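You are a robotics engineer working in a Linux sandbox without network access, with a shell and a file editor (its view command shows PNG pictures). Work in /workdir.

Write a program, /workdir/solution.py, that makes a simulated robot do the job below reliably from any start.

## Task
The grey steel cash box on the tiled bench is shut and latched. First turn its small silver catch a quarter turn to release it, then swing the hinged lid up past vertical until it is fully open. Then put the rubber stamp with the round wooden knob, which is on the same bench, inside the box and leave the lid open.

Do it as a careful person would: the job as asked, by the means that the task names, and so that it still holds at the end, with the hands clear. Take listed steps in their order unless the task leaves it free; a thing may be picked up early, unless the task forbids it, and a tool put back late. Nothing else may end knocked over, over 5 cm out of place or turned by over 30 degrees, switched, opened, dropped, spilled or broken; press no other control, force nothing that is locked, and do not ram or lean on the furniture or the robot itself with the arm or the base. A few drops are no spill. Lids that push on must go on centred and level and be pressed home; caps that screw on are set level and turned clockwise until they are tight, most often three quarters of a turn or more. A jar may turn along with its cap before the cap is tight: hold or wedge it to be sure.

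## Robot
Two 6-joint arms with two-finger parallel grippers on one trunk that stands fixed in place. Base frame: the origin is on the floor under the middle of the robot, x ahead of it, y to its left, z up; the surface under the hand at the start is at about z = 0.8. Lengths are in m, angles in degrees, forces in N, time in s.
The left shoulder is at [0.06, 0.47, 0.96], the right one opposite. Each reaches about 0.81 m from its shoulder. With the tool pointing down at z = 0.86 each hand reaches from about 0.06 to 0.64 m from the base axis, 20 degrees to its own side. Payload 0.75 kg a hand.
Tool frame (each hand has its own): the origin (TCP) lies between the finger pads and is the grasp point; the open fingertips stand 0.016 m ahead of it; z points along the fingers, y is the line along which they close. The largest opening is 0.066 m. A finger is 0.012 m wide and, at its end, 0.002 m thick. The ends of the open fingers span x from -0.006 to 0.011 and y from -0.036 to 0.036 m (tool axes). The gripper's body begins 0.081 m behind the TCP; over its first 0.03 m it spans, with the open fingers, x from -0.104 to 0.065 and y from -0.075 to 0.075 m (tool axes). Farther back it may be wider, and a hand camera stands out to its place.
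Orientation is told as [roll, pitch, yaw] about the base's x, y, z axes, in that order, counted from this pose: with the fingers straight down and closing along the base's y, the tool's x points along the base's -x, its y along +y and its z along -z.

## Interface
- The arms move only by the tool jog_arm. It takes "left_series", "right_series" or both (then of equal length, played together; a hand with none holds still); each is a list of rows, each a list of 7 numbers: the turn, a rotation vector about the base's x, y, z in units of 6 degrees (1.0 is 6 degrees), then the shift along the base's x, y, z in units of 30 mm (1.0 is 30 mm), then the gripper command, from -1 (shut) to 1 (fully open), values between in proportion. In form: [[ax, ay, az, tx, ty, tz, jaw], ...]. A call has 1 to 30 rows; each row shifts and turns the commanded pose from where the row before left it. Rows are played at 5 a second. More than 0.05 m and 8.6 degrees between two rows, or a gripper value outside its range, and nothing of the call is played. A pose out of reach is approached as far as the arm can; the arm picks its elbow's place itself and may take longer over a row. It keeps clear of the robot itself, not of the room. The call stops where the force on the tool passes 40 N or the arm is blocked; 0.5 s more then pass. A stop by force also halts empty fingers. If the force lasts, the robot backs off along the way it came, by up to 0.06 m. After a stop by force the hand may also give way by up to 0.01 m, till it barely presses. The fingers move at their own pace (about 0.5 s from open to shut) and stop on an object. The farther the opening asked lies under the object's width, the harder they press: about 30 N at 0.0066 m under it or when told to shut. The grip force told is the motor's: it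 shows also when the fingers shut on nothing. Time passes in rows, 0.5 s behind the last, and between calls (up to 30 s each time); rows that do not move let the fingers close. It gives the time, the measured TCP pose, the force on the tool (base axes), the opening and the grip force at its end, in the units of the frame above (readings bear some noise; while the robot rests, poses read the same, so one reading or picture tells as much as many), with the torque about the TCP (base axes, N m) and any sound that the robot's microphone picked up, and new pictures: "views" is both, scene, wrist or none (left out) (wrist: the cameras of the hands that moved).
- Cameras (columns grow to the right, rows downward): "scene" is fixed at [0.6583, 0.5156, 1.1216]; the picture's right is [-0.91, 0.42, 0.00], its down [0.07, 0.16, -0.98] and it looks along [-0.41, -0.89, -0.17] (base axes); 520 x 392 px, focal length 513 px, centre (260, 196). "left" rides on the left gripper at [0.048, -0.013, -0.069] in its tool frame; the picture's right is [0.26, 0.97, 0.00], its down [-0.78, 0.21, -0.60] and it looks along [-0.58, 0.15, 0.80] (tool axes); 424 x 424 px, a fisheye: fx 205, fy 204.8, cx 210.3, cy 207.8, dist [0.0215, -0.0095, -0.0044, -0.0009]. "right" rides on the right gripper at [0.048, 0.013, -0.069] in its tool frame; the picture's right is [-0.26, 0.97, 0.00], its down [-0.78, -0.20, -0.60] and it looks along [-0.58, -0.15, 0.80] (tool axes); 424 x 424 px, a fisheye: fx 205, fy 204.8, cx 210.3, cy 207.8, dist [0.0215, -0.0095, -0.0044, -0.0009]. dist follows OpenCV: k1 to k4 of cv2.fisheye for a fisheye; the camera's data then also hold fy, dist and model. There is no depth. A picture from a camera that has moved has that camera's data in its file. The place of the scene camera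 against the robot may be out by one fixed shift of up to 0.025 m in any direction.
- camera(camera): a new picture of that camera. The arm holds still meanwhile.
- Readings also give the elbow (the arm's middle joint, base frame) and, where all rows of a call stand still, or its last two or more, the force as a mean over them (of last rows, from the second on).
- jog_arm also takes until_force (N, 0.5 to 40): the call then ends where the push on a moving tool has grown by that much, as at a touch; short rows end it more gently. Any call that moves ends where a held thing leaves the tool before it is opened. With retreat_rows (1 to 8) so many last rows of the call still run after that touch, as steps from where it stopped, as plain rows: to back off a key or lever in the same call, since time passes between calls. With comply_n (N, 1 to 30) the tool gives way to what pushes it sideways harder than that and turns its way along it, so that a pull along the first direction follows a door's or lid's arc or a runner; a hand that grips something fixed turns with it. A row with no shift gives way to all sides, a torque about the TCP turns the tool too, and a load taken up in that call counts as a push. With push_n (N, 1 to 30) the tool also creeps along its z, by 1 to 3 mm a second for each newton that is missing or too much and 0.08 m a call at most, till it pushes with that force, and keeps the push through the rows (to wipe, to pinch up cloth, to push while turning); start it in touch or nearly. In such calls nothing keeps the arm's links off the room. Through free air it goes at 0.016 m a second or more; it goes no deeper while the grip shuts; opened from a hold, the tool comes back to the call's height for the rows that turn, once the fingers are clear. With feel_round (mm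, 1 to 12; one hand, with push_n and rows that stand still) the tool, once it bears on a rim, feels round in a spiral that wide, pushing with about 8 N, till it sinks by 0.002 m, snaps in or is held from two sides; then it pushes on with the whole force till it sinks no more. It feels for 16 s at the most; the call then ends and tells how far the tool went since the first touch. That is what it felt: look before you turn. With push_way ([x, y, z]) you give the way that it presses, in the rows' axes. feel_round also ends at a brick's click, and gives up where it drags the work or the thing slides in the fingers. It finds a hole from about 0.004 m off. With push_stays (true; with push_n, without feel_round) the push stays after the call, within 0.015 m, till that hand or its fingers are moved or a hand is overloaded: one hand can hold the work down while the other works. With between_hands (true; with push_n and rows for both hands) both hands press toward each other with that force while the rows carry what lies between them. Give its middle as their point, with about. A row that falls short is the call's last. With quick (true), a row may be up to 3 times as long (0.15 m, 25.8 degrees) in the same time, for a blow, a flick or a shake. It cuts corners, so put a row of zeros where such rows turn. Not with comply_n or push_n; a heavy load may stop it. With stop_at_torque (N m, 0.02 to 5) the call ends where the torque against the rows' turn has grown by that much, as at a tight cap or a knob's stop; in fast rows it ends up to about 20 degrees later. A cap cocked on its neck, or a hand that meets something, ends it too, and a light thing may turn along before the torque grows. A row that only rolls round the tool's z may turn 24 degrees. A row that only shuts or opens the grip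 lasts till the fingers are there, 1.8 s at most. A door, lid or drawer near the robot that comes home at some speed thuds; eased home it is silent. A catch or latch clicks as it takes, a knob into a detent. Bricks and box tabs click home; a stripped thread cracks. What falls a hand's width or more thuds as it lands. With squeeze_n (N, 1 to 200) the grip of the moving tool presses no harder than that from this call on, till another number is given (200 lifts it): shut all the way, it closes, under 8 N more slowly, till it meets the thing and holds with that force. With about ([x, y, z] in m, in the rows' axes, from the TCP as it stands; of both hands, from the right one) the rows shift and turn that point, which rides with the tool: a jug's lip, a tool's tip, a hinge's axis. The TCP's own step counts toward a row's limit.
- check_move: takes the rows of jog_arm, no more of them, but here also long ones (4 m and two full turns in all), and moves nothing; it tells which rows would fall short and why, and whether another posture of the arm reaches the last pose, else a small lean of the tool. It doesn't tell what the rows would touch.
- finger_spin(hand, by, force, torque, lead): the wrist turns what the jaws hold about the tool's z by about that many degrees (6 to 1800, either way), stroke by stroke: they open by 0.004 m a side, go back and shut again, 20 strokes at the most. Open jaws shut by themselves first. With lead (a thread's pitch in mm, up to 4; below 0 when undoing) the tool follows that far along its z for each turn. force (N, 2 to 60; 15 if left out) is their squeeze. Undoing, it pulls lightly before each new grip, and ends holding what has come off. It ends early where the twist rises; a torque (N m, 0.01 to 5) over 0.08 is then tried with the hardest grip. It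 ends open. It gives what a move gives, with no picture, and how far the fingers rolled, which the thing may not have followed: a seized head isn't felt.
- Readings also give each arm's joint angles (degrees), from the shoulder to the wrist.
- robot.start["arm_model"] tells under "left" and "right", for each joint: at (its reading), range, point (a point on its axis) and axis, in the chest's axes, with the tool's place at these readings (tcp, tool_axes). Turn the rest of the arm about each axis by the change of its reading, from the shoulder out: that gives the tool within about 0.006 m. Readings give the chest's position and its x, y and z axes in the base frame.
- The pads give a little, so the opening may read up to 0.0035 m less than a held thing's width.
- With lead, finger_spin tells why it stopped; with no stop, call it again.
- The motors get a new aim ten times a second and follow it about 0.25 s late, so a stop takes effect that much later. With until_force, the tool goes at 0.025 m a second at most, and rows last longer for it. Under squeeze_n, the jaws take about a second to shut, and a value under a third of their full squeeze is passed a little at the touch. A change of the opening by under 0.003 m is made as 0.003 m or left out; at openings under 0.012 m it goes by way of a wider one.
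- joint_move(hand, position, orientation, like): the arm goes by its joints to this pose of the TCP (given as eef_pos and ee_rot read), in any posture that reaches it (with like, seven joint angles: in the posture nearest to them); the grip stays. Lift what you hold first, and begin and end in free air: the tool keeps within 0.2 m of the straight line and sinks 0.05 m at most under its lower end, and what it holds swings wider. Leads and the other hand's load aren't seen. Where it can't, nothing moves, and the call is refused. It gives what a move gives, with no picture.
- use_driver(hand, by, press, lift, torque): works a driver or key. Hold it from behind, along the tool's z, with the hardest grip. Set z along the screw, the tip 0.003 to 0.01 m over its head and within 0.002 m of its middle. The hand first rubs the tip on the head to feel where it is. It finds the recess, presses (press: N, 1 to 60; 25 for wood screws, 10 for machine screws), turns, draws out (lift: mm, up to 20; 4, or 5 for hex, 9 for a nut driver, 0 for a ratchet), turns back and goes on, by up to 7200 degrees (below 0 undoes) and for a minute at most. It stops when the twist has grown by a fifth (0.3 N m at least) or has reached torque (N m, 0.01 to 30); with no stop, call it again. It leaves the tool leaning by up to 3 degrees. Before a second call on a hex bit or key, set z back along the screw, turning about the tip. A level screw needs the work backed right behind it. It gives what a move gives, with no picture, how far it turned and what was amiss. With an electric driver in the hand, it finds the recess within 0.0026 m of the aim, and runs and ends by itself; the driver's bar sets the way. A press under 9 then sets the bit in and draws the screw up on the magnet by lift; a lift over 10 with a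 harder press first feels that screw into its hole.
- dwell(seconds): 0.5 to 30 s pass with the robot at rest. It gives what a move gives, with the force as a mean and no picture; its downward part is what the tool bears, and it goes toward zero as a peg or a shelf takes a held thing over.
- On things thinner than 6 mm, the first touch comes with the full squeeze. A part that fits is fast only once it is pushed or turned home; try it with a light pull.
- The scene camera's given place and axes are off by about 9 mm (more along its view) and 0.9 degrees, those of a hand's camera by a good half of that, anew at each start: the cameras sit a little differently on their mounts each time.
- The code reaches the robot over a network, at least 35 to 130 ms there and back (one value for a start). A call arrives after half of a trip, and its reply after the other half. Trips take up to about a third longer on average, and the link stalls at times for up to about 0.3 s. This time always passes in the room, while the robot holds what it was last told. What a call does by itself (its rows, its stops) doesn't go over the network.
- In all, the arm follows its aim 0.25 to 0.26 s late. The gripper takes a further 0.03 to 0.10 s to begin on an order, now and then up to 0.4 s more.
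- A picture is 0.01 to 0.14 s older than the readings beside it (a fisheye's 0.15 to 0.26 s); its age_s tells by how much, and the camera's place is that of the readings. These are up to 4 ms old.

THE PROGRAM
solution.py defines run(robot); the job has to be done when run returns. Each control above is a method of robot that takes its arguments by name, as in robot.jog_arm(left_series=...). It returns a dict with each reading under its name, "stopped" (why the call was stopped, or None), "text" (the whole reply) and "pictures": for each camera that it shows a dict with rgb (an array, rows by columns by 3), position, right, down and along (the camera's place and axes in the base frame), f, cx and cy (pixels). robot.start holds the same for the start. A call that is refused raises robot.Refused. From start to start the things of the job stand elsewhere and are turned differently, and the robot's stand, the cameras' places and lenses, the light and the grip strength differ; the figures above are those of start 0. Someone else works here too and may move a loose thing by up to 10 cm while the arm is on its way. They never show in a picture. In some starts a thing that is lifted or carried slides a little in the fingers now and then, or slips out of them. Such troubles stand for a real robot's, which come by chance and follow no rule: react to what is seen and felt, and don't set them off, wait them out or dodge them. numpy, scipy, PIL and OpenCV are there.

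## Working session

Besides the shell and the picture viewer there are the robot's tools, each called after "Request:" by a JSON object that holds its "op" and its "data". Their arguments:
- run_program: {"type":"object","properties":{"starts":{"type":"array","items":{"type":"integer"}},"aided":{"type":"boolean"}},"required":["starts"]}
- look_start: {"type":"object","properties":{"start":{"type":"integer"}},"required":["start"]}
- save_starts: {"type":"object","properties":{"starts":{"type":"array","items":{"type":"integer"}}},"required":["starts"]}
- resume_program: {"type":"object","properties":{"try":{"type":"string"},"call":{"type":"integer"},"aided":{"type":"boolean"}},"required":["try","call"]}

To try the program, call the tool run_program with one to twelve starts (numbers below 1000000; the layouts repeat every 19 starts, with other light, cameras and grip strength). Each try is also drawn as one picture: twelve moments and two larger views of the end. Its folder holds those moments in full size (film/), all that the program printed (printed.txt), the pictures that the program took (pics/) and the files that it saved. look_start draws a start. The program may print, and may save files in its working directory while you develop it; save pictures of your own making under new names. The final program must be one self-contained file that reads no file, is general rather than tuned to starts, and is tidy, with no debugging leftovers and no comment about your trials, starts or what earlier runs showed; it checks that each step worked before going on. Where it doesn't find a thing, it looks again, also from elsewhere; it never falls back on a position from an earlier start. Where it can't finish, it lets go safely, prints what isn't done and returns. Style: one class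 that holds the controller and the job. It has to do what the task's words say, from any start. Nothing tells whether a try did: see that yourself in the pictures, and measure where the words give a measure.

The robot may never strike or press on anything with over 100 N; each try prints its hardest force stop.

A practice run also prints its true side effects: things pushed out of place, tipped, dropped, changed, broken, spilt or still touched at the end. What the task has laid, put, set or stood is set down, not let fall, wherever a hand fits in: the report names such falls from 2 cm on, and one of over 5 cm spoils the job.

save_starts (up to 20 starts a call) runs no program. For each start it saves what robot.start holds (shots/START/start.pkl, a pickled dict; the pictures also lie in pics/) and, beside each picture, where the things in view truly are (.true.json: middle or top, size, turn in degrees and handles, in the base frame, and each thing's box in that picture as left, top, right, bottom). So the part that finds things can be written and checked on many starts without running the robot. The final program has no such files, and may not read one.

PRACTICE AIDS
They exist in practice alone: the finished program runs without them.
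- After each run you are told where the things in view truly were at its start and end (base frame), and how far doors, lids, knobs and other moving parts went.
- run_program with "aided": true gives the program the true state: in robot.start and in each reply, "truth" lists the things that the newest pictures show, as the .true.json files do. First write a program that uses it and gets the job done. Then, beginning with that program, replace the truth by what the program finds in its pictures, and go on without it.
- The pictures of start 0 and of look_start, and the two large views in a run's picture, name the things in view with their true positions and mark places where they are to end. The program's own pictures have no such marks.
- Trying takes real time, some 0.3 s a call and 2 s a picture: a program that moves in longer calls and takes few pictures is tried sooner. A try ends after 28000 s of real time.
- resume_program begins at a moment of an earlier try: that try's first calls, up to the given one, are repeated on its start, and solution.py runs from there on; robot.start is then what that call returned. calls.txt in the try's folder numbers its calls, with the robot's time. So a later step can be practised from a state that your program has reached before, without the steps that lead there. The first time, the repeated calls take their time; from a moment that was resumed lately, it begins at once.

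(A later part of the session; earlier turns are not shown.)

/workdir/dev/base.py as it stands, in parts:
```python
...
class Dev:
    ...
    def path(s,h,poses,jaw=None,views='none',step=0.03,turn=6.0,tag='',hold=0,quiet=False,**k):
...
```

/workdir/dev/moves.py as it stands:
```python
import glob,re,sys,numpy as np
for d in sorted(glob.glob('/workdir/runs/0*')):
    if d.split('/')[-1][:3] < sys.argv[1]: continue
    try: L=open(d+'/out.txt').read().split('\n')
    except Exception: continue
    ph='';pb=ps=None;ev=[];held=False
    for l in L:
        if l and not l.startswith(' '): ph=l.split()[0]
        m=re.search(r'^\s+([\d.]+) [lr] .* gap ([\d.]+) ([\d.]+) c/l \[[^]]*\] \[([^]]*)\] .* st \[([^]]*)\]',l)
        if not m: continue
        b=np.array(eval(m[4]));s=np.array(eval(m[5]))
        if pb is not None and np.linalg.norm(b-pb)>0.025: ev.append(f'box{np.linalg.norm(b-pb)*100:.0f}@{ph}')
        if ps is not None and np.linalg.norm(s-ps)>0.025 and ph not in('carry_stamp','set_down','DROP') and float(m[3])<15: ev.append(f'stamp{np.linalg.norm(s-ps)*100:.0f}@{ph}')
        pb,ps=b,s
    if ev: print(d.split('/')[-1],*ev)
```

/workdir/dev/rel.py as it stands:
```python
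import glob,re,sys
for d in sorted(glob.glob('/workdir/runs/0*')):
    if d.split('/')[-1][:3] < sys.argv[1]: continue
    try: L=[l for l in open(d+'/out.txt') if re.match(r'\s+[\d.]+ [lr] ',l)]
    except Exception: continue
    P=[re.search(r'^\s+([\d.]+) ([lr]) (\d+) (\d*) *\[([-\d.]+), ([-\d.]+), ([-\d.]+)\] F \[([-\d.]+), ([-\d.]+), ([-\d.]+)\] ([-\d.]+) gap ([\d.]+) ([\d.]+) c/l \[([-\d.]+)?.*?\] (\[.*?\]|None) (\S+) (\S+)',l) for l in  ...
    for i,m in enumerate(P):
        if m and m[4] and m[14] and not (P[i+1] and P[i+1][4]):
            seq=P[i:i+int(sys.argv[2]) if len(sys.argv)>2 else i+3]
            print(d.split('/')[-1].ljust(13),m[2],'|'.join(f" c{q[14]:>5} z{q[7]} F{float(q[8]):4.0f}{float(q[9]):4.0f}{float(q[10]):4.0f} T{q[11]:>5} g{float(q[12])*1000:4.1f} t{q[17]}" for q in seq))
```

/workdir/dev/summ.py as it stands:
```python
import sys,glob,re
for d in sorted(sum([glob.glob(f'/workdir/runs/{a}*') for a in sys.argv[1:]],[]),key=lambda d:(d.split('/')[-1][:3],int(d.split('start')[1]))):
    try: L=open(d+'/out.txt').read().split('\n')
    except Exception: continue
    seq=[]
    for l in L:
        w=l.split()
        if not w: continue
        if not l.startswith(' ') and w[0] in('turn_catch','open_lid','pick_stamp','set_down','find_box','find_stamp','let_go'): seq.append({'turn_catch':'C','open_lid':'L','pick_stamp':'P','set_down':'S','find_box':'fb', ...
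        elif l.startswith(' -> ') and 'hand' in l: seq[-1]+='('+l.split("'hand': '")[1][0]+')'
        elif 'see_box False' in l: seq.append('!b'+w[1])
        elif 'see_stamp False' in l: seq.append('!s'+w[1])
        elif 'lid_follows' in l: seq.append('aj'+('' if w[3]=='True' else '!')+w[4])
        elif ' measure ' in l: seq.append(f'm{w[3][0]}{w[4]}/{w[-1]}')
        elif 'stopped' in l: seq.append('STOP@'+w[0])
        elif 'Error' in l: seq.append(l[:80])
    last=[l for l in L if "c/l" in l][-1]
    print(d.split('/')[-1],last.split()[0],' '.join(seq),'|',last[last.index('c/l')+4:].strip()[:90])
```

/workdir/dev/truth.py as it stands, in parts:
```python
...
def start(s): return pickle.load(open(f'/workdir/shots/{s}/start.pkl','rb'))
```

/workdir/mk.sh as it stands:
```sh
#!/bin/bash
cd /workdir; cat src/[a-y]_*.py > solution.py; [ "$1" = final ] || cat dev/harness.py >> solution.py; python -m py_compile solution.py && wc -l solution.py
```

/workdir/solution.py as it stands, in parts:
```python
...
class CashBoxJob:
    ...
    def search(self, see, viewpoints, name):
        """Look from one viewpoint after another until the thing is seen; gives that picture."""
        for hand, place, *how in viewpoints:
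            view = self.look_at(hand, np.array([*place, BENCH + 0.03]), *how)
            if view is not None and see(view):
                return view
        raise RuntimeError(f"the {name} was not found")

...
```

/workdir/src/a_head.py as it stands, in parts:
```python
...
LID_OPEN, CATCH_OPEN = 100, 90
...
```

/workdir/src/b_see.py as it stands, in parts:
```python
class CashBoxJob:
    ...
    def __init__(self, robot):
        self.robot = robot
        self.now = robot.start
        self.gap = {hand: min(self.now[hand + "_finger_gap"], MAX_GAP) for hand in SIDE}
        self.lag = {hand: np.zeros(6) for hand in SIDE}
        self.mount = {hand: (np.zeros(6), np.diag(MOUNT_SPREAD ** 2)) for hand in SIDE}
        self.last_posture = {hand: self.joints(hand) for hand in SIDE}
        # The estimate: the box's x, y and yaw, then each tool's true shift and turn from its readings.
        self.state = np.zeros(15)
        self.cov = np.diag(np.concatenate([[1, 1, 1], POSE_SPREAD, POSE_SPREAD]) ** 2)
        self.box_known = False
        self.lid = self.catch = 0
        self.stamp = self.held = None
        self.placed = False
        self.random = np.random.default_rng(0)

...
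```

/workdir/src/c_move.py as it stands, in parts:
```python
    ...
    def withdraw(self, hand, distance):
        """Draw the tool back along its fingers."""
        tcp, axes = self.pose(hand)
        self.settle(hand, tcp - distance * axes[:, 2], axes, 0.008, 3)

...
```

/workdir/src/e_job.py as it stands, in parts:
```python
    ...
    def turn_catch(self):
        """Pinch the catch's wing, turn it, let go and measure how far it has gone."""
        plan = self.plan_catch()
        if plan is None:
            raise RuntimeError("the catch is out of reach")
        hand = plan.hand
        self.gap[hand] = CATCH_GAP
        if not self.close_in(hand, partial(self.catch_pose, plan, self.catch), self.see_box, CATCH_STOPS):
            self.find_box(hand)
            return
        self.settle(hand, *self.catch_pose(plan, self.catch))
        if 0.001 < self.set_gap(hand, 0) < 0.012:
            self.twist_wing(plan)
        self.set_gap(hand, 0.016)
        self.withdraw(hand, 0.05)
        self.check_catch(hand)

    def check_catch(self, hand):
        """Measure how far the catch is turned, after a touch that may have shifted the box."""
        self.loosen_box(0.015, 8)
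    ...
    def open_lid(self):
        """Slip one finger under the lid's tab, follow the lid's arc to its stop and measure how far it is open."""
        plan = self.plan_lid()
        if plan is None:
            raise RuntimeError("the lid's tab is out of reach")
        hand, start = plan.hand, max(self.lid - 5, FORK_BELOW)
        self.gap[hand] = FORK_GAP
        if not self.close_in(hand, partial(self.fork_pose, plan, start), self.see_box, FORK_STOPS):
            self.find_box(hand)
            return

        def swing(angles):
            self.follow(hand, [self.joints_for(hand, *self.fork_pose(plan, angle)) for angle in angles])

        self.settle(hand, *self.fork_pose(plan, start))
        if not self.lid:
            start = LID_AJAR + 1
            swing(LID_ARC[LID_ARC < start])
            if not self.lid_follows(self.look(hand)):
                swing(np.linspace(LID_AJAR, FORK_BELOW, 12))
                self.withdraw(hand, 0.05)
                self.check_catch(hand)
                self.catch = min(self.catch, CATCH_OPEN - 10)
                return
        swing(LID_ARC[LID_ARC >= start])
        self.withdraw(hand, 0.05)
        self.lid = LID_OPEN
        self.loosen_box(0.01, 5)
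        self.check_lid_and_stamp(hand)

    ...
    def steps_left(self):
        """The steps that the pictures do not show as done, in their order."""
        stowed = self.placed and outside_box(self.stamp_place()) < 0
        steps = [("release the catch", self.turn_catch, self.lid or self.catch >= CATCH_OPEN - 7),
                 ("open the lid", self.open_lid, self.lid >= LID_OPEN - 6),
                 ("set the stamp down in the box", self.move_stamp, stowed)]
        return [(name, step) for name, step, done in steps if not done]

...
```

```bash
cd /workdir && python - <<'EOF'
import sys; sys.path.insert(0,'dev'); from sub import *
sub(B,"        self.lid = self.catch = 0\n","        self.lid = self.catch = self.catch_turns = 0\n")
sub(E,'''        self.withdraw(hand, 0.05)
        self.check_catch(hand)

    def check_catch''','''        self.withdraw(hand, 0.05)
        self.catch_turns += 1
        self.check_catch(hand)

    def check_catch''')
sub(E,"                self.catch = min(self.catch, CATCH_OPEN - 10)\n","                self.catch, self.catch_turns = min(self.catch, CATCH_OPEN - 10), 0\n")
sub(E,'''        stowed = self.placed and''','''        released = self.lid or self.catch > CATCH_OPEN - 4 * min(self.catch_turns, 3)
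        stowed = self.placed and''')
sub(E,"self.turn_catch, self.lid or self.catch >= CATCH_OPEN - 7),","self.turn_catch, released),")
sub(E,'''        """The steps that the pictures do not show as done, in their order."""''','''        """The steps that the pictures do not show as done, in their order; a catch just short is turned once more."""''')
EOF
./mk.sh; awk 'length>120' src/*.py; sed -n '/def steps_left/,/return/p' src/e_job.py
```

```text
1541 solution.py
    def steps_left(self):
        """The steps that the pictures do not show as done, in their order; a catch just short is turned once more."""
        released = self.lid or self.catch > CATCH_OPEN - 4 * min(self.catch_turns, 3)
        stowed = self.placed and outside_box(self.stamp_place()) < 0
        steps = [("release the catch", self.turn_catch, released),
                 ("open the lid", self.open_lid, self.lid >= LID_OPEN - 6),
                 ("set the stamp down in the box", self.move_stamp, stowed)]
        return [(name, step) for name, step, done in steps if not done]
```

Request:
{"op": "run_program", "data": {"starts": [7,26,45,64,83,121], "aided": true}}

```text
start 7: the program ran to its end; ended at 201 s after 107 calls; force stops 0; side effects: none; picture: runs/032_start7/film.png
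truly, at the start (base frame, m): cash box catch middle [0.401, -0.17, 0.873], turned to -0.0 degrees (shut 0.0, open 90.0); cash box lid middle [0.369, -0.077, 0.865], turned to -0.0 degrees (shut 0.0, open 100.0); rubber stamp middle [0.426, -0.316, 0.839], turned 135.0 degrees; cash box middle [0.368, -0.081, 0.834], turned -112.0 degrees; ink pad middle [0.41, 0.25, 0.808], turned -90.0 degrees
truly, at the end (base frame, m): cash box catch middle [0.403, -0.158, 0.873], turned to 90.0 degrees (shut 0.0, open 90.0); cash box lid middle [0.407, 0.026, 0.94], turned to 100.0 degrees (shut 0.0, open 100.0); rubber stamp middle [0.377, -0.069, 0.841], turned 58.0 degrees; cash box middle [0.376, -0.067, 0.834], turned -109.0 degrees; ink pad middle [0.41, 0.25, 0.808], turned -90.0 degrees
truly, parts that move: cash box catch turns from 0 (shut) to 90 (open) degrees: -0 at the start, -0 to 90 on the way, 90 at the end; cash box lid turns from 0 (shut) to 100 (open) degrees: -0 at the start, -0 to 100 on the way, 100 at the end

start 26: the program ran to its end; ended at 223 s after 121 calls; force stops 0; side effects: none; picture: runs/032_start26/film.png
truly, at the start (base frame, m): cash box catch middle [0.401, -0.17, 0.873], turned to -0.0 degrees (shut 0.0, open 90.0); cash box lid middle [0.369, -0.078, 0.865], turned to -0.0 degrees (shut 0.0, open 100.0); rubber stamp middle [0.426, -0.316, 0.839], turned 135.0 degrees; cash box middle [0.368, -0.081, 0.834], turned -112.0 degrees; ink pad middle [0.41, 0.25, 0.808], turned -90.0 degrees
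truly, at the end (base frame, m): cash box catch middle [0.398, -0.169, 0.873], turned to 90.0 degrees (shut 0.0, open 90.0); cash box lid middle [0.405, 0.015, 0.94], turned to 100.0 degrees (shut 0.0, open 100.0); rubber stamp middle [0.371, -0.076, 0.841], turned 29.0 degrees; cash box middle [0.372, -0.077, 0.834], turned -110.0 degrees; ink pad middle [0.41, 0.25, 0.808], turned -90.0 degrees
truly, parts that move: cash box catch turns from 0 (shut) to 90 (open) degrees: -0 at the start, -0 to 90 on the way, 90 at the end; cash box lid turns from 0 (shut) to 100 (open) degrees: -0 at the start, -0 to 100 on the way, 100 at the end

start 45: the program ran to its end; ended at 209 s after 113 calls; force stops 0; side effects: none; picture: runs/032_start45/film.png
truly, at the start (base frame, m): cash box catch middle [0.401, -0.17, 0.873], turned to -0.0 degrees (shut 0.0, open 90.0); cash box lid middle [0.369, -0.078, 0.865], turned to -0.0 degrees (shut 0.0, open 100.0); rubber stamp middle [0.426, -0.316, 0.839], turned 135.0 degrees; cash box middle [0.368, -0.081, 0.834], turned -112.0 degrees; ink pad middle [0.41, 0.25, 0.808], turned -90.0 degrees
truly, at the end (base frame, m): cash box catch middle [0.399, -0.169, 0.873], turned to 90.0 degrees (shut 0.0, open 90.0); cash box lid middle [0.403, 0.016, 0.94], turned to 100.0 degrees (shut 0.0, open 100.0); rubber stamp middle [0.371, -0.078, 0.841], turned 58.0 degrees; cash box middle [0.371, -0.077, 0.834], turned -109.0 degrees; ink pad middle [0.41, 0.25, 0.808], turned -90.0 degrees
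truly, parts that move: cash box catch turns from 0 (shut) to 90 (open) degrees: -0 at the start, -0 to 90 on the way, 90 at the end; cash box lid turns from 0 (shut) to 100 (open) degrees: -0 at the start, -0 to 100 on the way, 100 at the end

start 64: the program ran to its end; ended at 270 s after 150 calls; force stops 0; side effects: none; picture: runs/032_start64/film.png
truly, at the start (base frame, m): cash box catch middle [0.401, -0.17, 0.873], turned to -0.0 degrees (shut 0.0, open 90.0); cash box lid middle [0.369, -0.078, 0.865], turned to -0.0 degrees (shut 0.0, open 100.0); rubber stamp middle [0.426, -0.316, 0.839], turned 135.0 degrees; cash box middle [0.368, -0.081, 0.834], turned -112.0 degrees; ink pad middle [0.41, 0.25, 0.808], turned -90.0 degrees
truly, at the end (base frame, m): cash box catch middle [0.398, -0.25, 0.873], turned to 90.0 degrees (shut 0.0, open 90.0); cash box lid middle [0.397, -0.066, 0.94], turned to 100.0 degrees (shut 0.0, open 100.0); rubber stamp middle [0.368, -0.157, 0.841], turned 73.0 degrees; cash box middle [0.368, -0.16, 0.834], turned -107.0 degrees; ink pad middle [0.41, 0.25, 0.808], turned -90.0 degrees
truly, parts that move: cash box catch turns from 0 (shut) to 90 (open) degrees: -0 at the start, -0 to 90 on the way, 90 at the end; cash box lid turns from 0 (shut) to 100 (open) degrees: -0 at the start, -0 to 100 on the way, 100 at the end

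start 83: the program ran to its end; ended at 303 s after 160 calls; force stops 0; side effects: none; picture: runs/032_start83/film.png
truly, at the start (base frame, m): cash box catch middle [0.401, -0.17, 0.873], turned to -0.0 degrees (shut 0.0, open 90.0); cash box lid middle [0.369, -0.078, 0.865], turned to -0.0 degrees (shut 0.0, open 100.0); rubber stamp middle [0.426, -0.316, 0.839], turned 135.0 degrees; cash box middle [0.368, -0.081, 0.834], turned -112.0 degrees; ink pad middle [0.41, 0.25, 0.808], turned -90.0 degrees
truly, at the end (base frame, m): cash box catch middle [0.372, -0.248, 0.873], turned to 90.0 degrees (shut 0.0, open 90.0); cash box lid middle [0.364, -0.064, 0.94], turned to 100.0 degrees (shut 0.0, open 100.0); rubber stamp middle [0.342, -0.157, 0.841], turned 151.0 degrees; cash box middle [0.338, -0.158, 0.834], turned -105.0 degrees; ink pad middle [0.41, 0.25, 0.808], turned -90.0 degrees
truly, parts that move: cash box catch turns from 0 (shut) to 90 (open) degrees: -0 at the start, -0 to 90 on the way, 90 at the end; cash box lid turns from 0 (shut) to 100 (open) degrees: -0 at the start, -0 to 100 on the way, 100 at the end

start 121: the program ran to its end; ended at 184 s after 103 calls; force stops 0; side effects: none; picture: runs/032_start121/film.png
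truly, at the start (base frame, m): cash box catch middle [0.401, -0.17, 0.873], turned to -0.0 degrees (shut 0.0, open 90.0); cash box lid middle [0.369, -0.078, 0.865], turned to -0.0 degrees (shut 0.0, open 100.0); rubber stamp middle [0.426, -0.316, 0.839], turned 135.0 degrees; cash box middle [0.368, -0.081, 0.834], turned -112.0 degrees; ink pad middle [0.41, 0.25, 0.808], turned -90.0 degrees
truly, at the end (base frame, m): cash box catch middle [0.397, -0.17, 0.873], turned to 90.0 degrees (shut 0.0, open 90.0); cash box lid middle [0.405, 0.014, 0.94], turned to 100.0 degrees (shut 0.0, open 100.0); rubber stamp middle [0.37, -0.079, 0.841], turned 58.0 degrees; cash box middle [0.371, -0.078, 0.834], turned -110.0 degrees; ink pad middle [0.41, 0.25, 0.808], turned -90.0 degrees
truly, parts that move: cash box catch turns from 0 (shut) to 90 (open) degrees: -0 at the start, -0 to 90 on the way, 90 at the end; cash box lid turns from 0 (shut) to 100 (open) degrees: -0 at the start, -0 to 100 on the way, 100 at the end; scale needle turns from -60 (shut) to 410 (open) degrees: -0 at the start, -0 to -0 on the way, -0 at the end
```

```bash
cd /workdir && python dev/summ.py 032; grep -c "leant\|hardest press" runs/032*/out.txt | tr '\n' ' '; python dev/rel.py 032; python dev/moves.py 032 | head -30
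```

```text
032_start7 201.4 fs fb C(r) mc81/80.0 C(r) mc93/90.0 L(r) aj0.78 ml100/100.0(r) P S ml100/100.0 LETGO | [90.0, 100.0] [0.376, -0.067, 0.834] -109.0 0 st [0.377, -0.069, 0.841] 0
032_start26 222.9 fs fb C(r) mc84/83.2 C(r) mc87/90.0 L(r) aj0.82 ml100/100.0(r) P S ml100/100.0 LETGO | [90.0, 100.0] [0.372, -0.077, 0.834] -110.0 0 st [0.371, -0.076, 0.841] 0
032_start45 209.0 fs fb C(r) mc84/82.6 C(r) mc90/90.0 L(r) aj0.78 ml100/100.0(r) P S ml100/100.0 LETGO | [90.0, 100.0] [0.371, -0.077, 0.834] -109.0 0 st [0.371, -0.078, 0.841] 0
032_start64 269.7 fs fb C(r) fb(r) P S fs fb C(r) mc84/84.9 C(r) mc90/90.0 L(r) aj0.9 ml100/100.0 !s32 fs(r) P S ml100/100.0 LETGO | [90.0, 100.0] [0.368, -0.16, 0.834] -107.0 0 st [0.368, -0.157, 0.841] 0
032_start83 303.4 fs fb C(r) fb(r) P !b11 S fs fb C(r) mc78/80.9 C(r) mc81/90.0 C(r) mc87/90.0 L(r) aj0.76 ml100/100.0 !s34 fs(r) P S ml100/100.0 LETGO | [90.0, 100.0] [0.338, -0.158, 0.834] -105.0 0 st [0.342, -0.157, 0.841] 0
032_start121 184.2 fs fb C(r) mc90/90.0 L(r) aj0.84 ml100/100.0(r) P S ml98/100.0 LETGO | [90.0, 100.0] [0.371, -0.078, 0.834] -110.0 0 st [0.37, -0.079, 0.841] 0
runs/032_start121/out.txt:0 runs/032_start26/out.txt:0 runs/032_start45/out.txt:0 runs/032_start64/out.txt:0 runs/032_start7/out.txt:0 runs/032_start83/out.txt:0 032_start121  r  c 90.0 z889.1 F  -8  -6   6 T-0.51 g 4.4 t0| c 84.8 z885.2 F   1   1   4 T-0.07 g16.7 t0| c 90.0 z918.3 F   0  -1  -8 T  0.0 g16.5 t0
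032_start26   r  c 90.0 z888.9 F  -8  -7   6 T-0.44 g 4.7 t0| c 82.1 z888.9 F  -6  -6   7 T 0.04 g15.2 t0| c 83.2 z934.7 F   0  -0  -8 T 0.07 g15.6 t0
032_start26   r  c 90.0 z891.3 F  -8  -6   6 T -0.5 g 4.7 t0| c 90.0 z886.0 F  -6  -6   2 T-0.07 g16.4 t0| c 90.0 z938.2 F   0  -1  -8 T-0.02 g16.4 t0
032_start45   r  c 90.0 z888.8 F  -5  -4   4 T-0.49 g 5.0 t0| c 82.2 z889.0 F  -7  -6   7 T-0.05 g15.7 t0| c 82.6 z939.5 F   0   0  -8 T  0.0 g15.9 t0
032_start45   r  c 90.0 z889.2 F  -8  -6   5 T-0.48 g 4.3 t0| c 90.0 z885.3 F  -7  -6   1 T-0.05 g16.3 t0| c 90.0 z917.6 F  -0   0  -8 T-0.02 g16.3 t0
032_start64   r  c 90.0 z888.2 F  -4  -2   5 T-0.48 g 5.1 t0| c 84.6 z886.9 F  -4  -3   2 T 0.01 g16.2 t0| c 84.9 z942.3 F   1   0  -9 T 0.09 g16.2 t0
032_start64   r  c 90.0 z890.2 F  -7  -5   6 T-0.46 g 3.9 t0| c 90.0 z887.3 F  -9  -6   0 T-0.09 g15.9 t0| c 90.0 z922.5 F   0  -0  -9 T-0.01 g15.9 t0
032_start7    r  c 90.0 z888.6 F  -5  -4   7 T-0.39 g 5.0 t0| c 80.0 z889.1 F  -3  -4   9 T-0.07 g15.8 t0| c 80.0 z938.2 F   0  -1  -9 T 0.05 g16.0 t0
032_start7    r  c 90.0 z889.4 F  -7  -5   6 T-0.37 g 4.5 t0| c 90.0 z885.9 F  -2  -2   3 T-0.09 g15.5 t0| c 90.0 z917.6 F  -0  -1  -8 T-0.03 g15.5 t0
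032_start83   r  c 90.0 z888.3 F  -5  -5   5 T-0.55 g 4.6 t0| c 80.9 z888.5 F  -3  -4   9 T-0.08 g15.3 t0| c 80.9 z942.1 F   0  -0  -8 T 0.07 g15.5 t0
032_start83   r  c 90.0 z888.8 F  -6  -2   8 T-0.42 g 4.0 t0| c 90.0 z887.1 F  -1  -0   5 T-0.07 g16.0 t0| c 90.0 z923.4 F   0   0  -9 T-0.06 g16.0 t0
032_start83   r  c 90.0 z888.8 F  -7  -3   6 T-0.49 g 4.4 t0| c 90.0 z886.6 F  -1  -1   5 T-0.03 g16.6 t0| c 90.0 z941.4 F   1  -0  -8 T-0.04 g16.6 t0
032_start64 box6@plan_catch
032_start83 box6@plan_catch
```

```bash
cd /workdir && ./mk.sh final && cp solution.py dev/final_v2.py && rm -rf dev/src_v2 && cp -r src dev/src_v2 && md5sum solution.py && python - <<'EOF'
import ast,re
src=open('solution.py').read(); t=ast.parse(src)
names=set()
for n in ast.walk(t):
    if isinstance(n,(ast.FunctionDef,ast.ClassDef)): names.add(n.name)
    if isinstance(n,(ast.Import,ast.ImportFrom)): names|={a.asname or a.name for a in n.names}
for n in t.body:
    if isinstance(n,ast.Assign):
        for x in ast.walk(n.targets[0]):
            if isinstance(x,ast.Name): names.add(x.id)
print('unused:',[n for n in names if len(re.findall(r'\b'+re.escape(n)+r'\b',src))<2])
print([l for l in src.split('\n') if re.search(r'open\(|pickle|truth|trial|print\(|TODO|debug',l)])
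print(max(map(len,src.split('\n'))), src.count('\nclass '))
EOF
python -m pyflakes solution.py 2>&1 | head
```

```text
1471 solution.py
d656b847434b6268be6dfd19acc55b26  solution.py
unused: ['__init__']
['            print(f"Stopped: {trouble}")', '            print(f"Not done: {name}")']
120 1
python3.13: No module named pyflakes
```

Request:
{"op": "run_program", "data": {"starts": [304,305,306,307,308,309,310,311,312,313]}}

```text
start 304: the program ran to its end; ended at 232 s after 110 calls; force stops 1, the hardest at 40 N; side effects: none; picture: runs/033_start304/film.png
truly, at the start (base frame, m): cash box catch middle [0.388, -0.03, 0.873], turned to -0.0 degrees (shut 0.0, open 90.0); cash box lid middle [0.479, 0.007, 0.865], turned to -0.0 degrees (shut 0.0, open 100.0); rubber stamp middle [0.407, -0.314, 0.839], turned 43.0 degrees; cash box middle [0.475, 0.008, 0.834], turned 161.0 degrees; ink pad middle [0.46, 0.25, 0.808], turned -90.0 degrees
truly, at the end (base frame, m): cash box catch middle [0.385, -0.021, 0.873], turned to 90.0 degrees (shut 0.0, open 90.0); cash box lid middle [0.569, -0.017, 0.94], turned to 100.0 degrees (shut 0.0, open 100.0); rubber stamp middle [0.47, -0.013, 0.841], turned 86.0 degrees; cash box middle [0.475, 0.011, 0.834], turned 164.0 degrees; ink pad middle [0.46, 0.25, 0.808], turned -90.0 degrees
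truly, parts that move: cash box catch turns from 0 (shut) to 90 (open) degrees: -0 at the start, -0 to 90 on the way, 90 at the end; cash box lid turns from 0 (shut) to 100 (open) degrees: -0 at the start, -0 to 100 on the way, 100 at the end; dial scale cradle slides from -2 (shut) to 16 (open) mm: -0 at the start, -0 to -0 on the way, -0 at the end; zero screw turns from -150 (shut) to 150 (open) degrees: 0 at the start, 0 to 0 on the way, 0 at the end

start 305: the program ran to its end; ended at 209 s after 98 calls; force stops 0; side effects: none; picture: runs/033_start305/film.png
truly, at the start (base frame, m): cash box catch middle [0.311, 0.018, 0.873], turned to -0.0 degrees (shut 0.0, open 90.0); cash box lid middle [0.374, -0.056, 0.865], turned to -0.0 degrees (shut 0.0, open 100.0); rubber stamp middle [0.298, -0.258, 0.839], turned 89.0 degrees; cash box middle [0.374, -0.053, 0.834], turned 89.0 degrees; ink pad middle [0.41, 0.3, 0.808], turned -90.0 degrees
truly, at the end (base frame, m): cash box catch middle [0.321, 0.019, 0.873], turned to 90.0 degrees (shut 0.0, open 90.0); cash box lid middle [0.379, -0.156, 0.94], turned to 100.0 degrees (shut 0.0, open 100.0); rubber stamp middle [0.377, -0.063, 0.841], turned -14.0 degrees; cash box middle [0.378, -0.058, 0.834], turned 91.0 degrees; ink pad middle [0.41, 0.3, 0.808], turned -90.0 degrees
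truly, parts that move: cash box catch turns from 0 (shut) to 90 (open) degrees: -0 at the start, -0 to 90 on the way, 90 at the end; cash box lid turns from 0 (shut) to 100 (open) degrees: -0 at the start, -0 to 100 on the way, 100 at the end; scale needle turns from -60 (shut) to 410 (open) degrees: -0 at the start, -0 to -0 on the way, -0 at the end

start 306: the program ran to its end; ended at 226 s after 105 calls; force stops 0; side effects: none; picture: runs/033_start306/film.png
truly, at the start (base frame, m): cash box catch middle [0.45, -0.066, 0.873], turned to -0.0 degrees (shut 0.0, open 90.0); cash box lid middle [0.468, 0.029, 0.865], turned to -0.0 degrees (shut 0.0, open 100.0); rubber stamp middle [0.419, -0.227, 0.839], turned -154.0 degrees; cash box middle [0.465, 0.027, 0.834], turned -142.0 degrees; ink pad middle [0.46, 0.3, 0.808], turned -90.0 degrees
truly, at the end (base frame, m): cash box catch middle [0.442, -0.064, 0.873], turned to 90.0 degrees (shut 0.0, open 90.0); cash box lid middle [0.539, 0.092, 0.94], turned to 100.0 degrees (shut 0.0, open 100.0); rubber stamp middle [0.448, 0.014, 0.841], turned -63.0 degrees; cash box middle [0.465, 0.029, 0.834], turned -140.0 degrees; ink pad middle [0.46, 0.3, 0.808], turned -90.0 degrees
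truly, parts that move: cash box catch turns from 0 (shut) to 90 (open) degrees: -0 at the start, -0 to 90 on the way, 90 at the end; cash box lid turns from 0 (shut) to 100 (open) degrees: -0 at the start, -0 to 100 on the way, 100 at the end; dial scale cradle slides from -2 (shut) to 16 (open) mm: -0 at the start, -0 to -0 on the way, -0 at the end; zero screw turns from -150 (shut) to 150 (open) degrees: 0 at the start, 0 to 0 on the way, 0 at the end

start 307: the program ran to its end; ended at 191 s after 94 calls; force stops 0; side effects: none; picture: runs/033_start307/film.png
truly, at the start (base frame, m): cash box catch middle [0.456, 0.0, 0.873], turned to -0.0 degrees (shut 0.0, open 90.0); cash box lid middle [0.526, 0.068, 0.865], turned to -0.0 degrees (shut 0.0, open 100.0); rubber stamp middle [0.385, -0.108, 0.839], turned -39.0 degrees; cash box middle [0.523, 0.068, 0.834], turned -177.0 degrees; ink pad middle [0.41, 0.3, 0.808], turned -90.0 degrees
truly, at the end (base frame, m): cash box catch middle [0.452, 0.008, 0.873], turned to 90.0 degrees (shut 0.0, open 90.0); cash box lid middle [0.625, 0.073, 0.94], turned to 100.0 degrees (shut 0.0, open 100.0); rubber stamp middle [0.528, 0.047, 0.841], turned -54.0 degrees; cash box middle [0.527, 0.068, 0.834], turned -177.0 degrees; ink pad middle [0.41, 0.3, 0.808], turned -90.0 degrees
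truly, parts that move: cash box catch turns from 0 (shut) to 90 (open) degrees: -0 at the start, -0 to 90 on the way, 90 at the end; cash box lid turns from 0 (shut) to 100 (open) degrees: -0 at the start, -0 to 100 on the way, 100 at the end; scale needle turns from -60 (shut) to 410 (open) degrees: -0 at the start, -0 to -0 on the way, -0 at the end; dial scale cradle slides from -2 (shut) to 16 (open) mm: -0 at the start, -0 to -0 on the way, -0 at the end; zero screw turns from -150 (shut) to 150 (open) degrees: 0 at the start, 0 to 0 on the way, 0 at the end

start 308: the program ran to its end; ended at 194 s after 95 calls; force stops 0; side effects: none; picture: runs/033_start308/film.png
truly, at the start (base frame, m): cash box catch middle [0.481, -0.005, 0.873], turned to -0.0 degrees (shut 0.0, open 90.0); cash box lid middle [0.434, 0.08, 0.865], turned to -0.0 degrees (shut 0.0, open 100.0); rubber stamp middle [0.405, -0.255, 0.839], turned -166.0 degrees; cash box middle [0.434, 0.077, 0.834], turned -102.0 degrees; ink pad middle [0.46, 0.35, 0.808], turned -90.0 degrees
truly, at the end (base frame, m): cash box catch middle [0.476, -0.005, 0.873], turned to 90.0 degrees (shut 0.0, open 90.0); cash box lid middle [0.458, 0.179, 0.94], turned to 100.0 degrees (shut 0.0, open 100.0); rubber stamp middle [0.407, 0.07, 0.841], turned -37.0 degrees; cash box middle [0.437, 0.083, 0.834], turned -102.0 degrees; ink pad middle [0.46, 0.35, 0.808], turned -90.0 degrees
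truly, parts that move: cash box catch turns from 0 (shut) to 90 (open) degrees: -0 at the start, -0 to 90 on the way, 90 at the end; cash box lid turns from 0 (shut) to 100 (open) degrees: -0 at the start, -0 to 100 on the way, 100 at the end; scale needle turns from -60 (shut) to 410 (open) degrees: -0 at the start, -0 to -0 on the way, -0 at the end

start 309: the program ran to its end; ended at 218 s after 104 calls; force stops 0; side effects: none; picture: runs/033_start309/film.png
truly, at the start (base frame, m): cash box catch middle [0.528, 0.037, 0.873], turned to -0.0 degrees (shut 0.0, open 90.0); cash box lid middle [0.47, 0.115, 0.865], turned to -0.0 degrees (shut 0.0, open 100.0); rubber stamp middle [0.414, -0.281, 0.839], turned -58.0 degrees; cash box middle [0.47, 0.112, 0.834], turned -94.0 degrees; ink pad middle [0.41, 0.3, 0.808], turned -90.0 degrees
truly, at the end (base frame, m): cash box catch middle [0.522, 0.031, 0.873], turned to 89.9 degrees (shut 0.0, open 90.0); cash box lid middle [0.472, 0.208, 0.94], turned to 100.0 degrees (shut 0.0, open 100.0); rubber stamp middle [0.447, 0.095, 0.841], turned 61.0 degrees; cash box middle [0.468, 0.11, 0.834], turned -92.0 degrees; ink pad middle [0.41, 0.3, 0.808], turned -90.0 degrees
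truly, parts that move: cash box catch turns from 0 (shut) to 90 (open) degrees: -0 at the start, -0 to 90 on the way, 89.9 at the end; cash box lid turns from 0 (shut) to 100 (open) degrees: -0 at the start, -0 to 100 on the way, 100 at the end; zero screw turns from -150 (shut) to 150 (open) degrees: 0 at the start, 0 to 0 on the way, 0 at the end; dial scale cradle slides from -2 (shut) to 16 (open) mm: -0 at the start, -0 to -0 on the way, -0 at the end; scale needle turns from -60 (shut) to 410 (open) degrees: -0 at the start, -0 to -0 on the way, -0 at the end

start 310: the program ran to its end; ended at 246 s after 119 calls; force stops 0; side effects: none; picture: runs/033_start310/film.png
truly, at the start (base frame, m): cash box catch middle [0.436, 0.057, 0.873], turned to -0.0 degrees (shut 0.0, open 90.0); cash box lid middle [0.517, 0.111, 0.865], turned to -0.0 degrees (shut 0.0, open 100.0); rubber stamp middle [0.463, -0.145, 0.839], turned -103.0 degrees; cash box middle [0.514, 0.112, 0.834], turned 173.0 degrees; ink pad middle [0.41, 0.35, 0.808], turned -90.0 degrees
truly, at the end (base frame, m): cash box catch middle [0.432, 0.063, 0.873], turned to 90.0 degrees (shut 0.0, open 90.0); cash box lid middle [0.611, 0.105, 0.94], turned to 100.0 degrees (shut 0.0, open 100.0); rubber stamp middle [0.513, 0.113, 0.841], turned -118.0 degrees; cash box middle [0.513, 0.113, 0.834], turned 176.0 degrees; ink pad middle [0.41, 0.35, 0.808], turned -90.0 degrees
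truly, parts that move: cash box catch turns from 0 (shut) to 90 (open) degrees: -0 at the start, -0 to 90 on the way, 90 at the end; cash box lid turns from 0 (shut) to 100 (open) degrees: -0 at the start, -0 to 100 on the way, 100 at the end; scale needle turns from -60 (shut) to 410 (open) degrees: -0 at the start, -0 to -0 on the way, -0 at the end; dial scale cradle slides from -2 (shut) to 16 (open) mm: -0 at the start, -0 to -0 on the way, -0 at the end; zero screw turns from -150 (shut) to 150 (open) degrees: 0 at the start, 0 to 0 on the way, 0 at the end

start 311: the program ran to its end; ended at 207 s after 106 calls; force stops 0; side effects: none; picture: runs/033_start311/film.png
truly, at the start (base frame, m): cash box catch middle [0.401, -0.17, 0.873], turned to -0.0 degrees (shut 0.0, open 90.0); cash box lid middle [0.369, -0.078, 0.865], turned to -0.0 degrees (shut 0.0, open 100.0); rubber stamp middle [0.426, -0.316, 0.839], turned 135.0 degrees; cash box middle [0.368, -0.081, 0.834], turned -112.0 degrees; ink pad middle [0.41, 0.25, 0.808], turned -90.0 degrees
truly, at the end (base frame, m): cash box catch middle [0.395, -0.171, 0.873], turned to 90.0 degrees (shut 0.0, open 90.0); cash box lid middle [0.404, 0.013, 0.94], turned to 100.0 degrees (shut 0.0, open 100.0); rubber stamp middle [0.369, -0.079, 0.841], turned 58.0 degrees; cash box middle [0.37, -0.078, 0.834], turned -110.0 degrees; ink pad middle [0.41, 0.25, 0.808], turned -90.0 degrees
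truly, parts that move: cash box catch turns from 0 (shut) to 90 (open) degrees: -0 at the start, -0 to 90 on the way, 90 at the end; cash box lid turns from 0 (shut) to 100 (open) degrees: -0 at the start, -0 to 100 on the way, 100 at the end

start 312: the program ran to its end; ended at 186 s after 96 calls; force stops 0; side effects: none; picture: runs/033_start312/film.png
truly, at the start (base frame, m): cash box catch middle [0.384, -0.069, 0.873], turned to -0.0 degrees (shut 0.0, open 90.0); cash box lid middle [0.34, 0.018, 0.865], turned to -0.0 degrees (shut 0.0, open 100.0); rubber stamp middle [0.445, -0.375, 0.839], turned 70.0 degrees; cash box middle [0.339, 0.015, 0.834], turned -104.0 degrees; ink pad middle [0.41, 0.25, 0.808], turned -90.0 degrees
truly, at the end (base frame, m): cash box catch middle [0.377, -0.074, 0.873], turned to 90.0 degrees (shut 0.0, open 90.0); cash box lid middle [0.356, 0.109, 0.94], turned to 100.0 degrees (shut 0.0, open 100.0); rubber stamp middle [0.337, 0.013, 0.841], turned 101.0 degrees; cash box middle [0.337, 0.013, 0.834], turned -101.0 degrees; ink pad middle [0.41, 0.25, 0.808], turned -90.0 degrees
truly, parts that move: cash box catch turns from 0 (shut) to 90 (open) degrees: -0 at the start, -0 to 90 on the way, 90 at the end; cash box lid turns from 0 (shut) to 100 (open) degrees: -0 at the start, -0 to 100 on the way, 100 at the end

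start 313: the program ran to its end; ended at 217 s after 99 calls; force stops 1, the hardest at 40 N; side effects: none; picture: runs/033_start313/film.png
truly, at the start (base frame, m): cash box catch middle [0.45, -0.001, 0.873], turned to -0.0 degrees (shut 0.0, open 90.0); cash box lid middle [0.526, 0.06, 0.865], turned to -0.0 degrees (shut 0.0, open 100.0); rubber stamp middle [0.384, -0.242, 0.839], turned -81.0 degrees; cash box middle [0.523, 0.06, 0.834], turned 178.0 degrees; ink pad middle [0.46, 0.25, 0.808], turned -90.0 degrees
truly, at the end (base frame, m): cash box catch middle [0.446, 0.013, 0.873], turned to 78.8 degrees (shut 0.0, open 90.0); cash box lid middle [0.623, 0.058, 0.94], turned to 100.0 degrees (shut 0.0, open 100.0); rubber stamp middle [0.519, 0.023, 0.841], turned 34.0 degrees; cash box middle [0.526, 0.064, 0.834], turned 176.0 degrees; ink pad middle [0.46, 0.25, 0.808], turned -90.0 degrees
truly, parts that move: cash box catch turns from 0 (shut) to 90 (open) degrees: -0 at the start, -0 to 90 on the way, 78.8 at the end; cash box lid turns from 0 (shut) to 100 (open) degrees: -0 at the start, -0 to 100 on the way, 100 at the end; scale needle turns from -60 (shut) to 410 (open) degrees: -0 at the start, -0 to -0 on the way, -0 at the end; dial scale cradle slides from -2 (shut) to 16 (open) mm: -0 at the start, -0 to -0 on the way, -0 at the end; zero screw turns from -150 (shut) to 150 (open) degrees: 0 at the start, 0 to 0 on the way, 0 at the end
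```

```bash
cd /workdir && for s in 033_start313 033_start304; do echo $s; awk '{printf "%s:%.1f(%.1f) ", $1, $2, $2-p; p=$2}' runs/$s/calls.txt; echo; ls runs/$s/pics | grep png | tr '\n' ' '; echo; done
```

```text
033_start313
1:1.8(1.8) 2:2.6(0.8) 3:4.4(1.8) 4:5.3(0.9) 5:11.0(5.7) 6:14.2(3.2) 7:15.1(0.9) 8:19.7(4.6) 9:23.7(4.0) 10:24.5(0.8) 11:30.0(5.5) 12:36.7(6.7) 13:39.5(2.8) 14:41.0(1.5) 15:41.8(0.8) 16:43.0(1.2) 17:43.8(0.8) 18:45.1(1.3) 19:45.9(0.8) 20:47.1(1.2) 21:48.0(0.9) 22:49.4(1.4) 23:50.4(1.0) 24:51.4(1.0) 25:52.4(1.0) 26:54.0(1.6) 27:56.7(2.7) 28:58.9(2.2) 29:61.5(2.6) 30:65.8(4.3) 31:69.4(3.6) 32:71.0(1.6) 33:72.7(1.7) 34:74.1(1.4) 35:75.9(1.8) 36:76.7(0.8) 37:84.5(7.8) 38:88.3(3.8) 39:95.1(6.8) 40:96.2(1.1) 41:97.4(1.2) 42:98.4(1.0) 43:99.2(0.8) 44:100.4(1.2) 45:101.5(1.1) 46:102.3(0.8) 47:103.9(1.6) 48:104.9(1.0) 49:105.8(0.9) 50:107.1(1.3) 51:108.1(1.0) 52:109.0(0.9) 53:110.4(1.4) 54:111.4(1.0) 55:112.2(0.8) 56:113.6(1.4) 57:114.5(0.9) 58:116.7(2.2) 59:119.7(3.0) 60:120.5(0.8) 61:127.5(7.0) 62:130.4(2.9) 63:132.2(1.8) 64:136.3(4.1) 65:137.7(1.4) 66:138.5(0.8) 67:147.8(9.3) 68:154.4(6.6) 69:155.3(0.9) 70:156.3(1.0) 71:157.3(1.0) 72:158.1(0.8) 73:159.6(1.5) 74:160.4(0.8) 75:161.8(1.4) 76:162.6(0.8) 77:164.0(1.4) 78:164.8(0.8) 79:166.7(1.9) 80:168.3(1.6) 81:170.1(1.8) 82:171.0(0.9) 83:178.5(7.5) 84:179.3(0.8) 85:180.8(1.5) 86:181.8(1.0) 87:182.6(0.8) 88:185.2(2.6) 89:187.3(2.1) 90:188.6(1.3) 91:189.6(1.0) 92:191.4(1.8) 93:193.4(2.0) 94:200.1(6.7) 95:202.5(2.4) 96:204.0(1.5) 97:208.8(4.8) 98:209.7(0.9) 99:217.2(7.5) 
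000_left.png 000_right.png 000_scene.png 002_left.png 004_right.png 009_right.png 013_left.png 020_right.png 023_right.png 025_right.png 028_right.png 047_right.png 057_left.png 061_left.png 064_left.png 068_left.png 072_left.png 074_left.png 078_left.png 086_left.png 094_right.png 096_right.png 098_right.png 100_right.png 105_right.png 111_right.png 112_right.png 124_left.png 
033_start304
1:1.8(1.8) 2:2.6(0.8) 3:4.3(1.7) 4:5.1(0.8) 5:11.6(6.5) 6:14.8(3.2) 7:15.6(0.8) 8:20.4(4.8) 9:24.4(4.0) 10:25.2(0.8) 11:30.9(5.7) 12:37.5(6.6) 13:40.5(3.0) 14:41.7(1.2) 15:42.7(1.0) 16:43.5(0.8) 17:44.7(1.2) 18:45.5(0.8) 19:46.9(1.4) 20:47.7(0.8) 21:48.9(1.2) 22:49.7(0.8) 23:51.0(1.3) 24:52.6(1.6) 25:55.2(2.6) 26:58.4(3.2) 27:61.0(2.6) 28:64.4(3.4) 29:68.0(3.6) 30:69.4(1.4) 31:71.0(1.6) 32:72.0(1.0) 33:74.4(2.4) 34:75.2(0.8) 35:78.0(2.8) 36:79.0(1.0) 37:79.8(0.8) 38:82.3(2.5) 39:83.1(0.8) 40:84.2(1.1) 41:85.0(0.8) 42:86.4(1.4) 43:88.0(1.6) 44:90.6(2.6) 45:96.0(5.4) 46:99.6(3.6) 47:101.6(2.0) 48:103.4(1.8) 49:105.0(1.6) 50:105.8(0.8) 51:111.6(5.8) 52:112.8(1.2) 53:113.6(0.8) 54:114.9(1.3) 55:115.7(0.8) 56:116.8(1.1) 57:117.8(1.0) 58:118.6(0.8) 59:120.0(1.4) 60:120.8(0.8) 61:122.2(1.4) 62:123.0(0.8) 63:124.3(1.3) 64:125.1(0.8) 65:127.3(2.2) 66:128.3(1.0) 67:131.1(2.8) 68:131.9(0.8) 69:139.0(7.1) 70:141.8(2.8) 71:143.4(1.6) 72:144.4(1.0) 73:151.0(6.6) 74:152.6(1.6) 75:154.0(1.4) 76:159.4(5.4) 77:160.2(0.8) 78:167.6(7.4) 79:171.6(4.0) 80:172.6(1.0) 81:173.4(0.8) 82:174.8(1.4) 83:175.8(1.0) 84:176.6(0.8) 85:178.0(1.4) 86:178.8(0.8) 87:180.2(1.4) 88:181.0(0.8) 89:182.6(1.6) 90:183.6(1.0) 91:185.2(1.6) 92:186.8(1.6) 93:187.6(0.8) 94:194.7(7.1) 95:196.0(1.3) 96:197.0(1.0) 97:197.9(0.9) 98:200.6(2.7) 99:201.4(0.8) 100:202.8(1.4) 101:204.7(1.9) 102:205.9(1.2) 103:206.9(1.0) 104:208.5(1.6) 105:210.3(1.8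) 106:216.9(6.6) 107:219.8(2.9) 108:225.2(5.4) 109:226.0(0.8) 110:231.8(5.8) 
000_left.png 000_right.png 000_scene.png 002_left.png 004_right.png 009_right.png 013_left.png 022_right.png 024_right.png 026_right.png 029_right.png 045_right.png 048_right.png 051_right.png 053_right.png 066_right.png 070_right.png 072_right.png 076_right.png 078_right.png 080_right.png 083_right.png 088_right.png 100_left.png 105_right.png 108_right.png 110_right.png 112_right.png 118_right.png 123_right.png 125_right.png 126_right.png 137_left.png 
```

View /workdir/runs/033_start313/film.png

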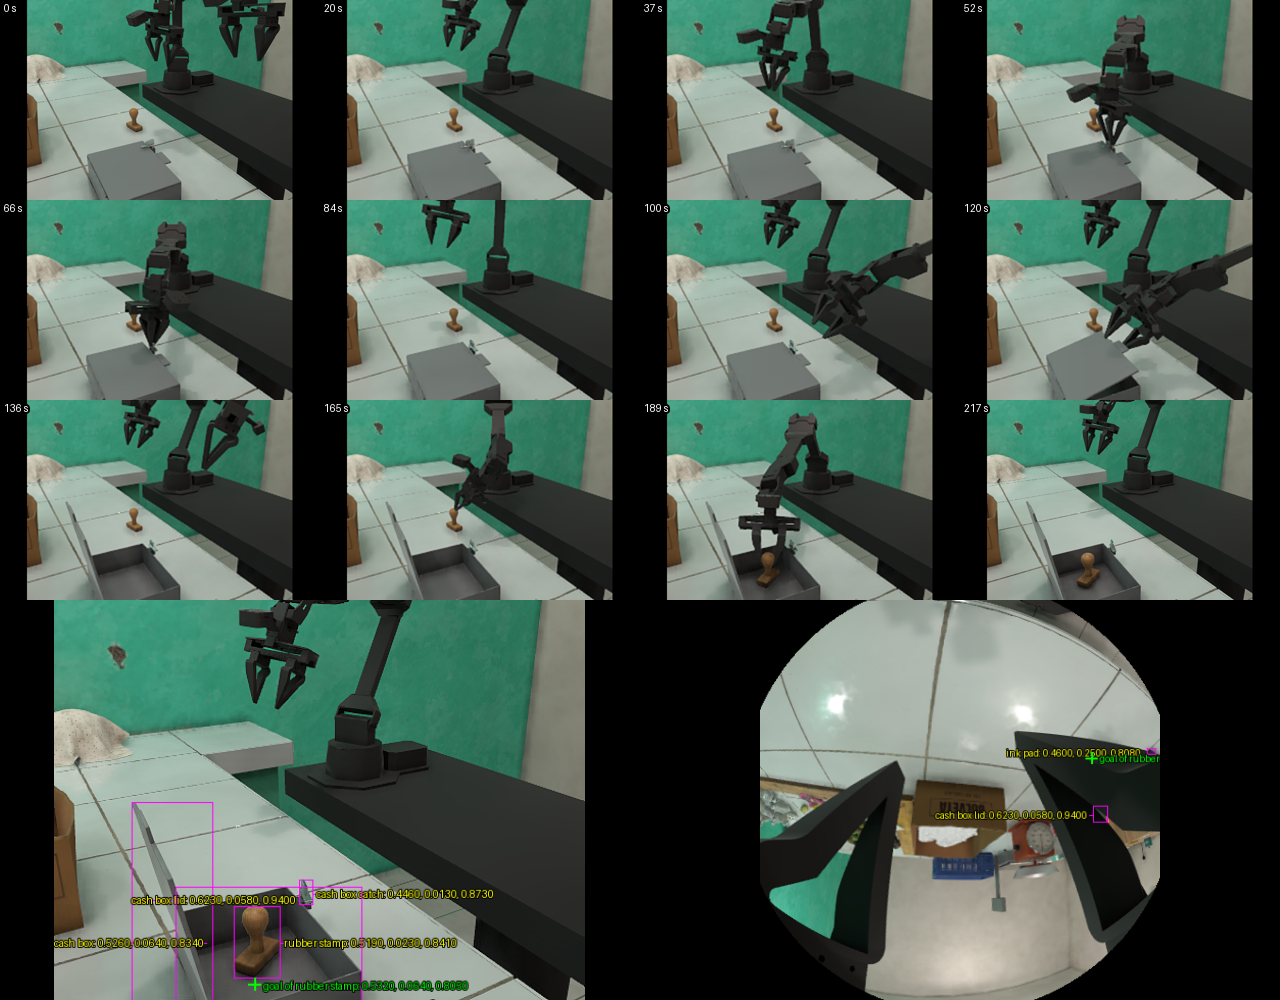

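```bash
cd /workdir && cat > dev/probe.py <<'EOF'
def run(robot):
    print("\n".join(l for l in robot.start["text"].split("\n") if not l.startswith(("chest",))))
EOF
cp dev/probe.py solution.py
```

```text
(no output)
```

Request:
{"op": "resume_program", "data": {"try": "033_start313", "call": 36}}

```text
start 313: the program ran to its end; ended at 77 s after 0 calls; force stops 1, the hardest at 40 N; side effects: none; picture: runs/034_start313/film.png
truly, at the start (base frame, m): cash box catch middle [0.45, -0.001, 0.873], turned to -0.0 degrees (shut 0.0, open 90.0); cash box lid middle [0.526, 0.06, 0.865], turned to -0.0 degrees (shut 0.0, open 100.0); rubber stamp middle [0.384, -0.242, 0.839], turned -81.0 degrees; cash box middle [0.523, 0.06, 0.834], turned 178.0 degrees; ink pad middle [0.46, 0.25, 0.808], turned -90.0 degrees
truly, at the end (base frame, m): cash box catch middle [0.446, 0.013, 0.873], turned to 90.0 degrees (shut 0.0, open 90.0); cash box lid middle [0.53, 0.064, 0.865], turned to -0.0 degrees (shut 0.0, open 100.0); rubber stamp middle [0.384, -0.242, 0.839], turned -81.0 degrees; cash box middle [0.526, 0.064, 0.834], turned 177.0 degrees; ink pad middle [0.46, 0.25, 0.808], turned -90.0 degrees
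truly, parts that move: cash box catch turns from 0 (shut) to 90 (open) degrees: -0 at the start, -0 to 90 on the way, 90 at the end; cash box lid turns from 0 (shut) to 100 (open) degrees: -0 at the start, -0 to -0 on the way, -0 at the end
time_s: 76.7
left_eef_pos: [0.3013, 0.3823, 1.0691]
left_ee_rot: [0.3, -27.1, -20.0]
left_contact_force: [-1.5, -0.4, -1.3]
left_mean force: [-1.06, 0.31, -0.92]
left_ft_torque: [-0.06, -0.14, 0.02]
left_finger_gap: 0.0655
left_grip_force: 0.0
left_joint angles: [20.3, -37.2, 0.0, 124.9, -0.5, 65.2, 0.4]
left_elbow: [-0.0659, 0.516, 1.2351]
right_eef_pos: [0.4404, 0.0053, 0.9436]
right_ee_rot: [-6.5, -9.1, 90.5]
right_contact_force: [13.8, 16.6, 0.4]
right_mean force: [10.91, 13.15, -1.07]
right_ft_torque: [-0.34, 0.15, 0.02]
right_finger_gap: 0.0515
right_grip_force: 0.2
right_joint angles: [51.1, 52.2, 0.0, 29.7, 0.7, 87.0, -38.9]
right_elbow: [0.2318, -0.257, 1.0971]
right joints allow a turn about the tool's z of: [210.0, -130.0]
stops so far: 1, the hardest at 40 N
```

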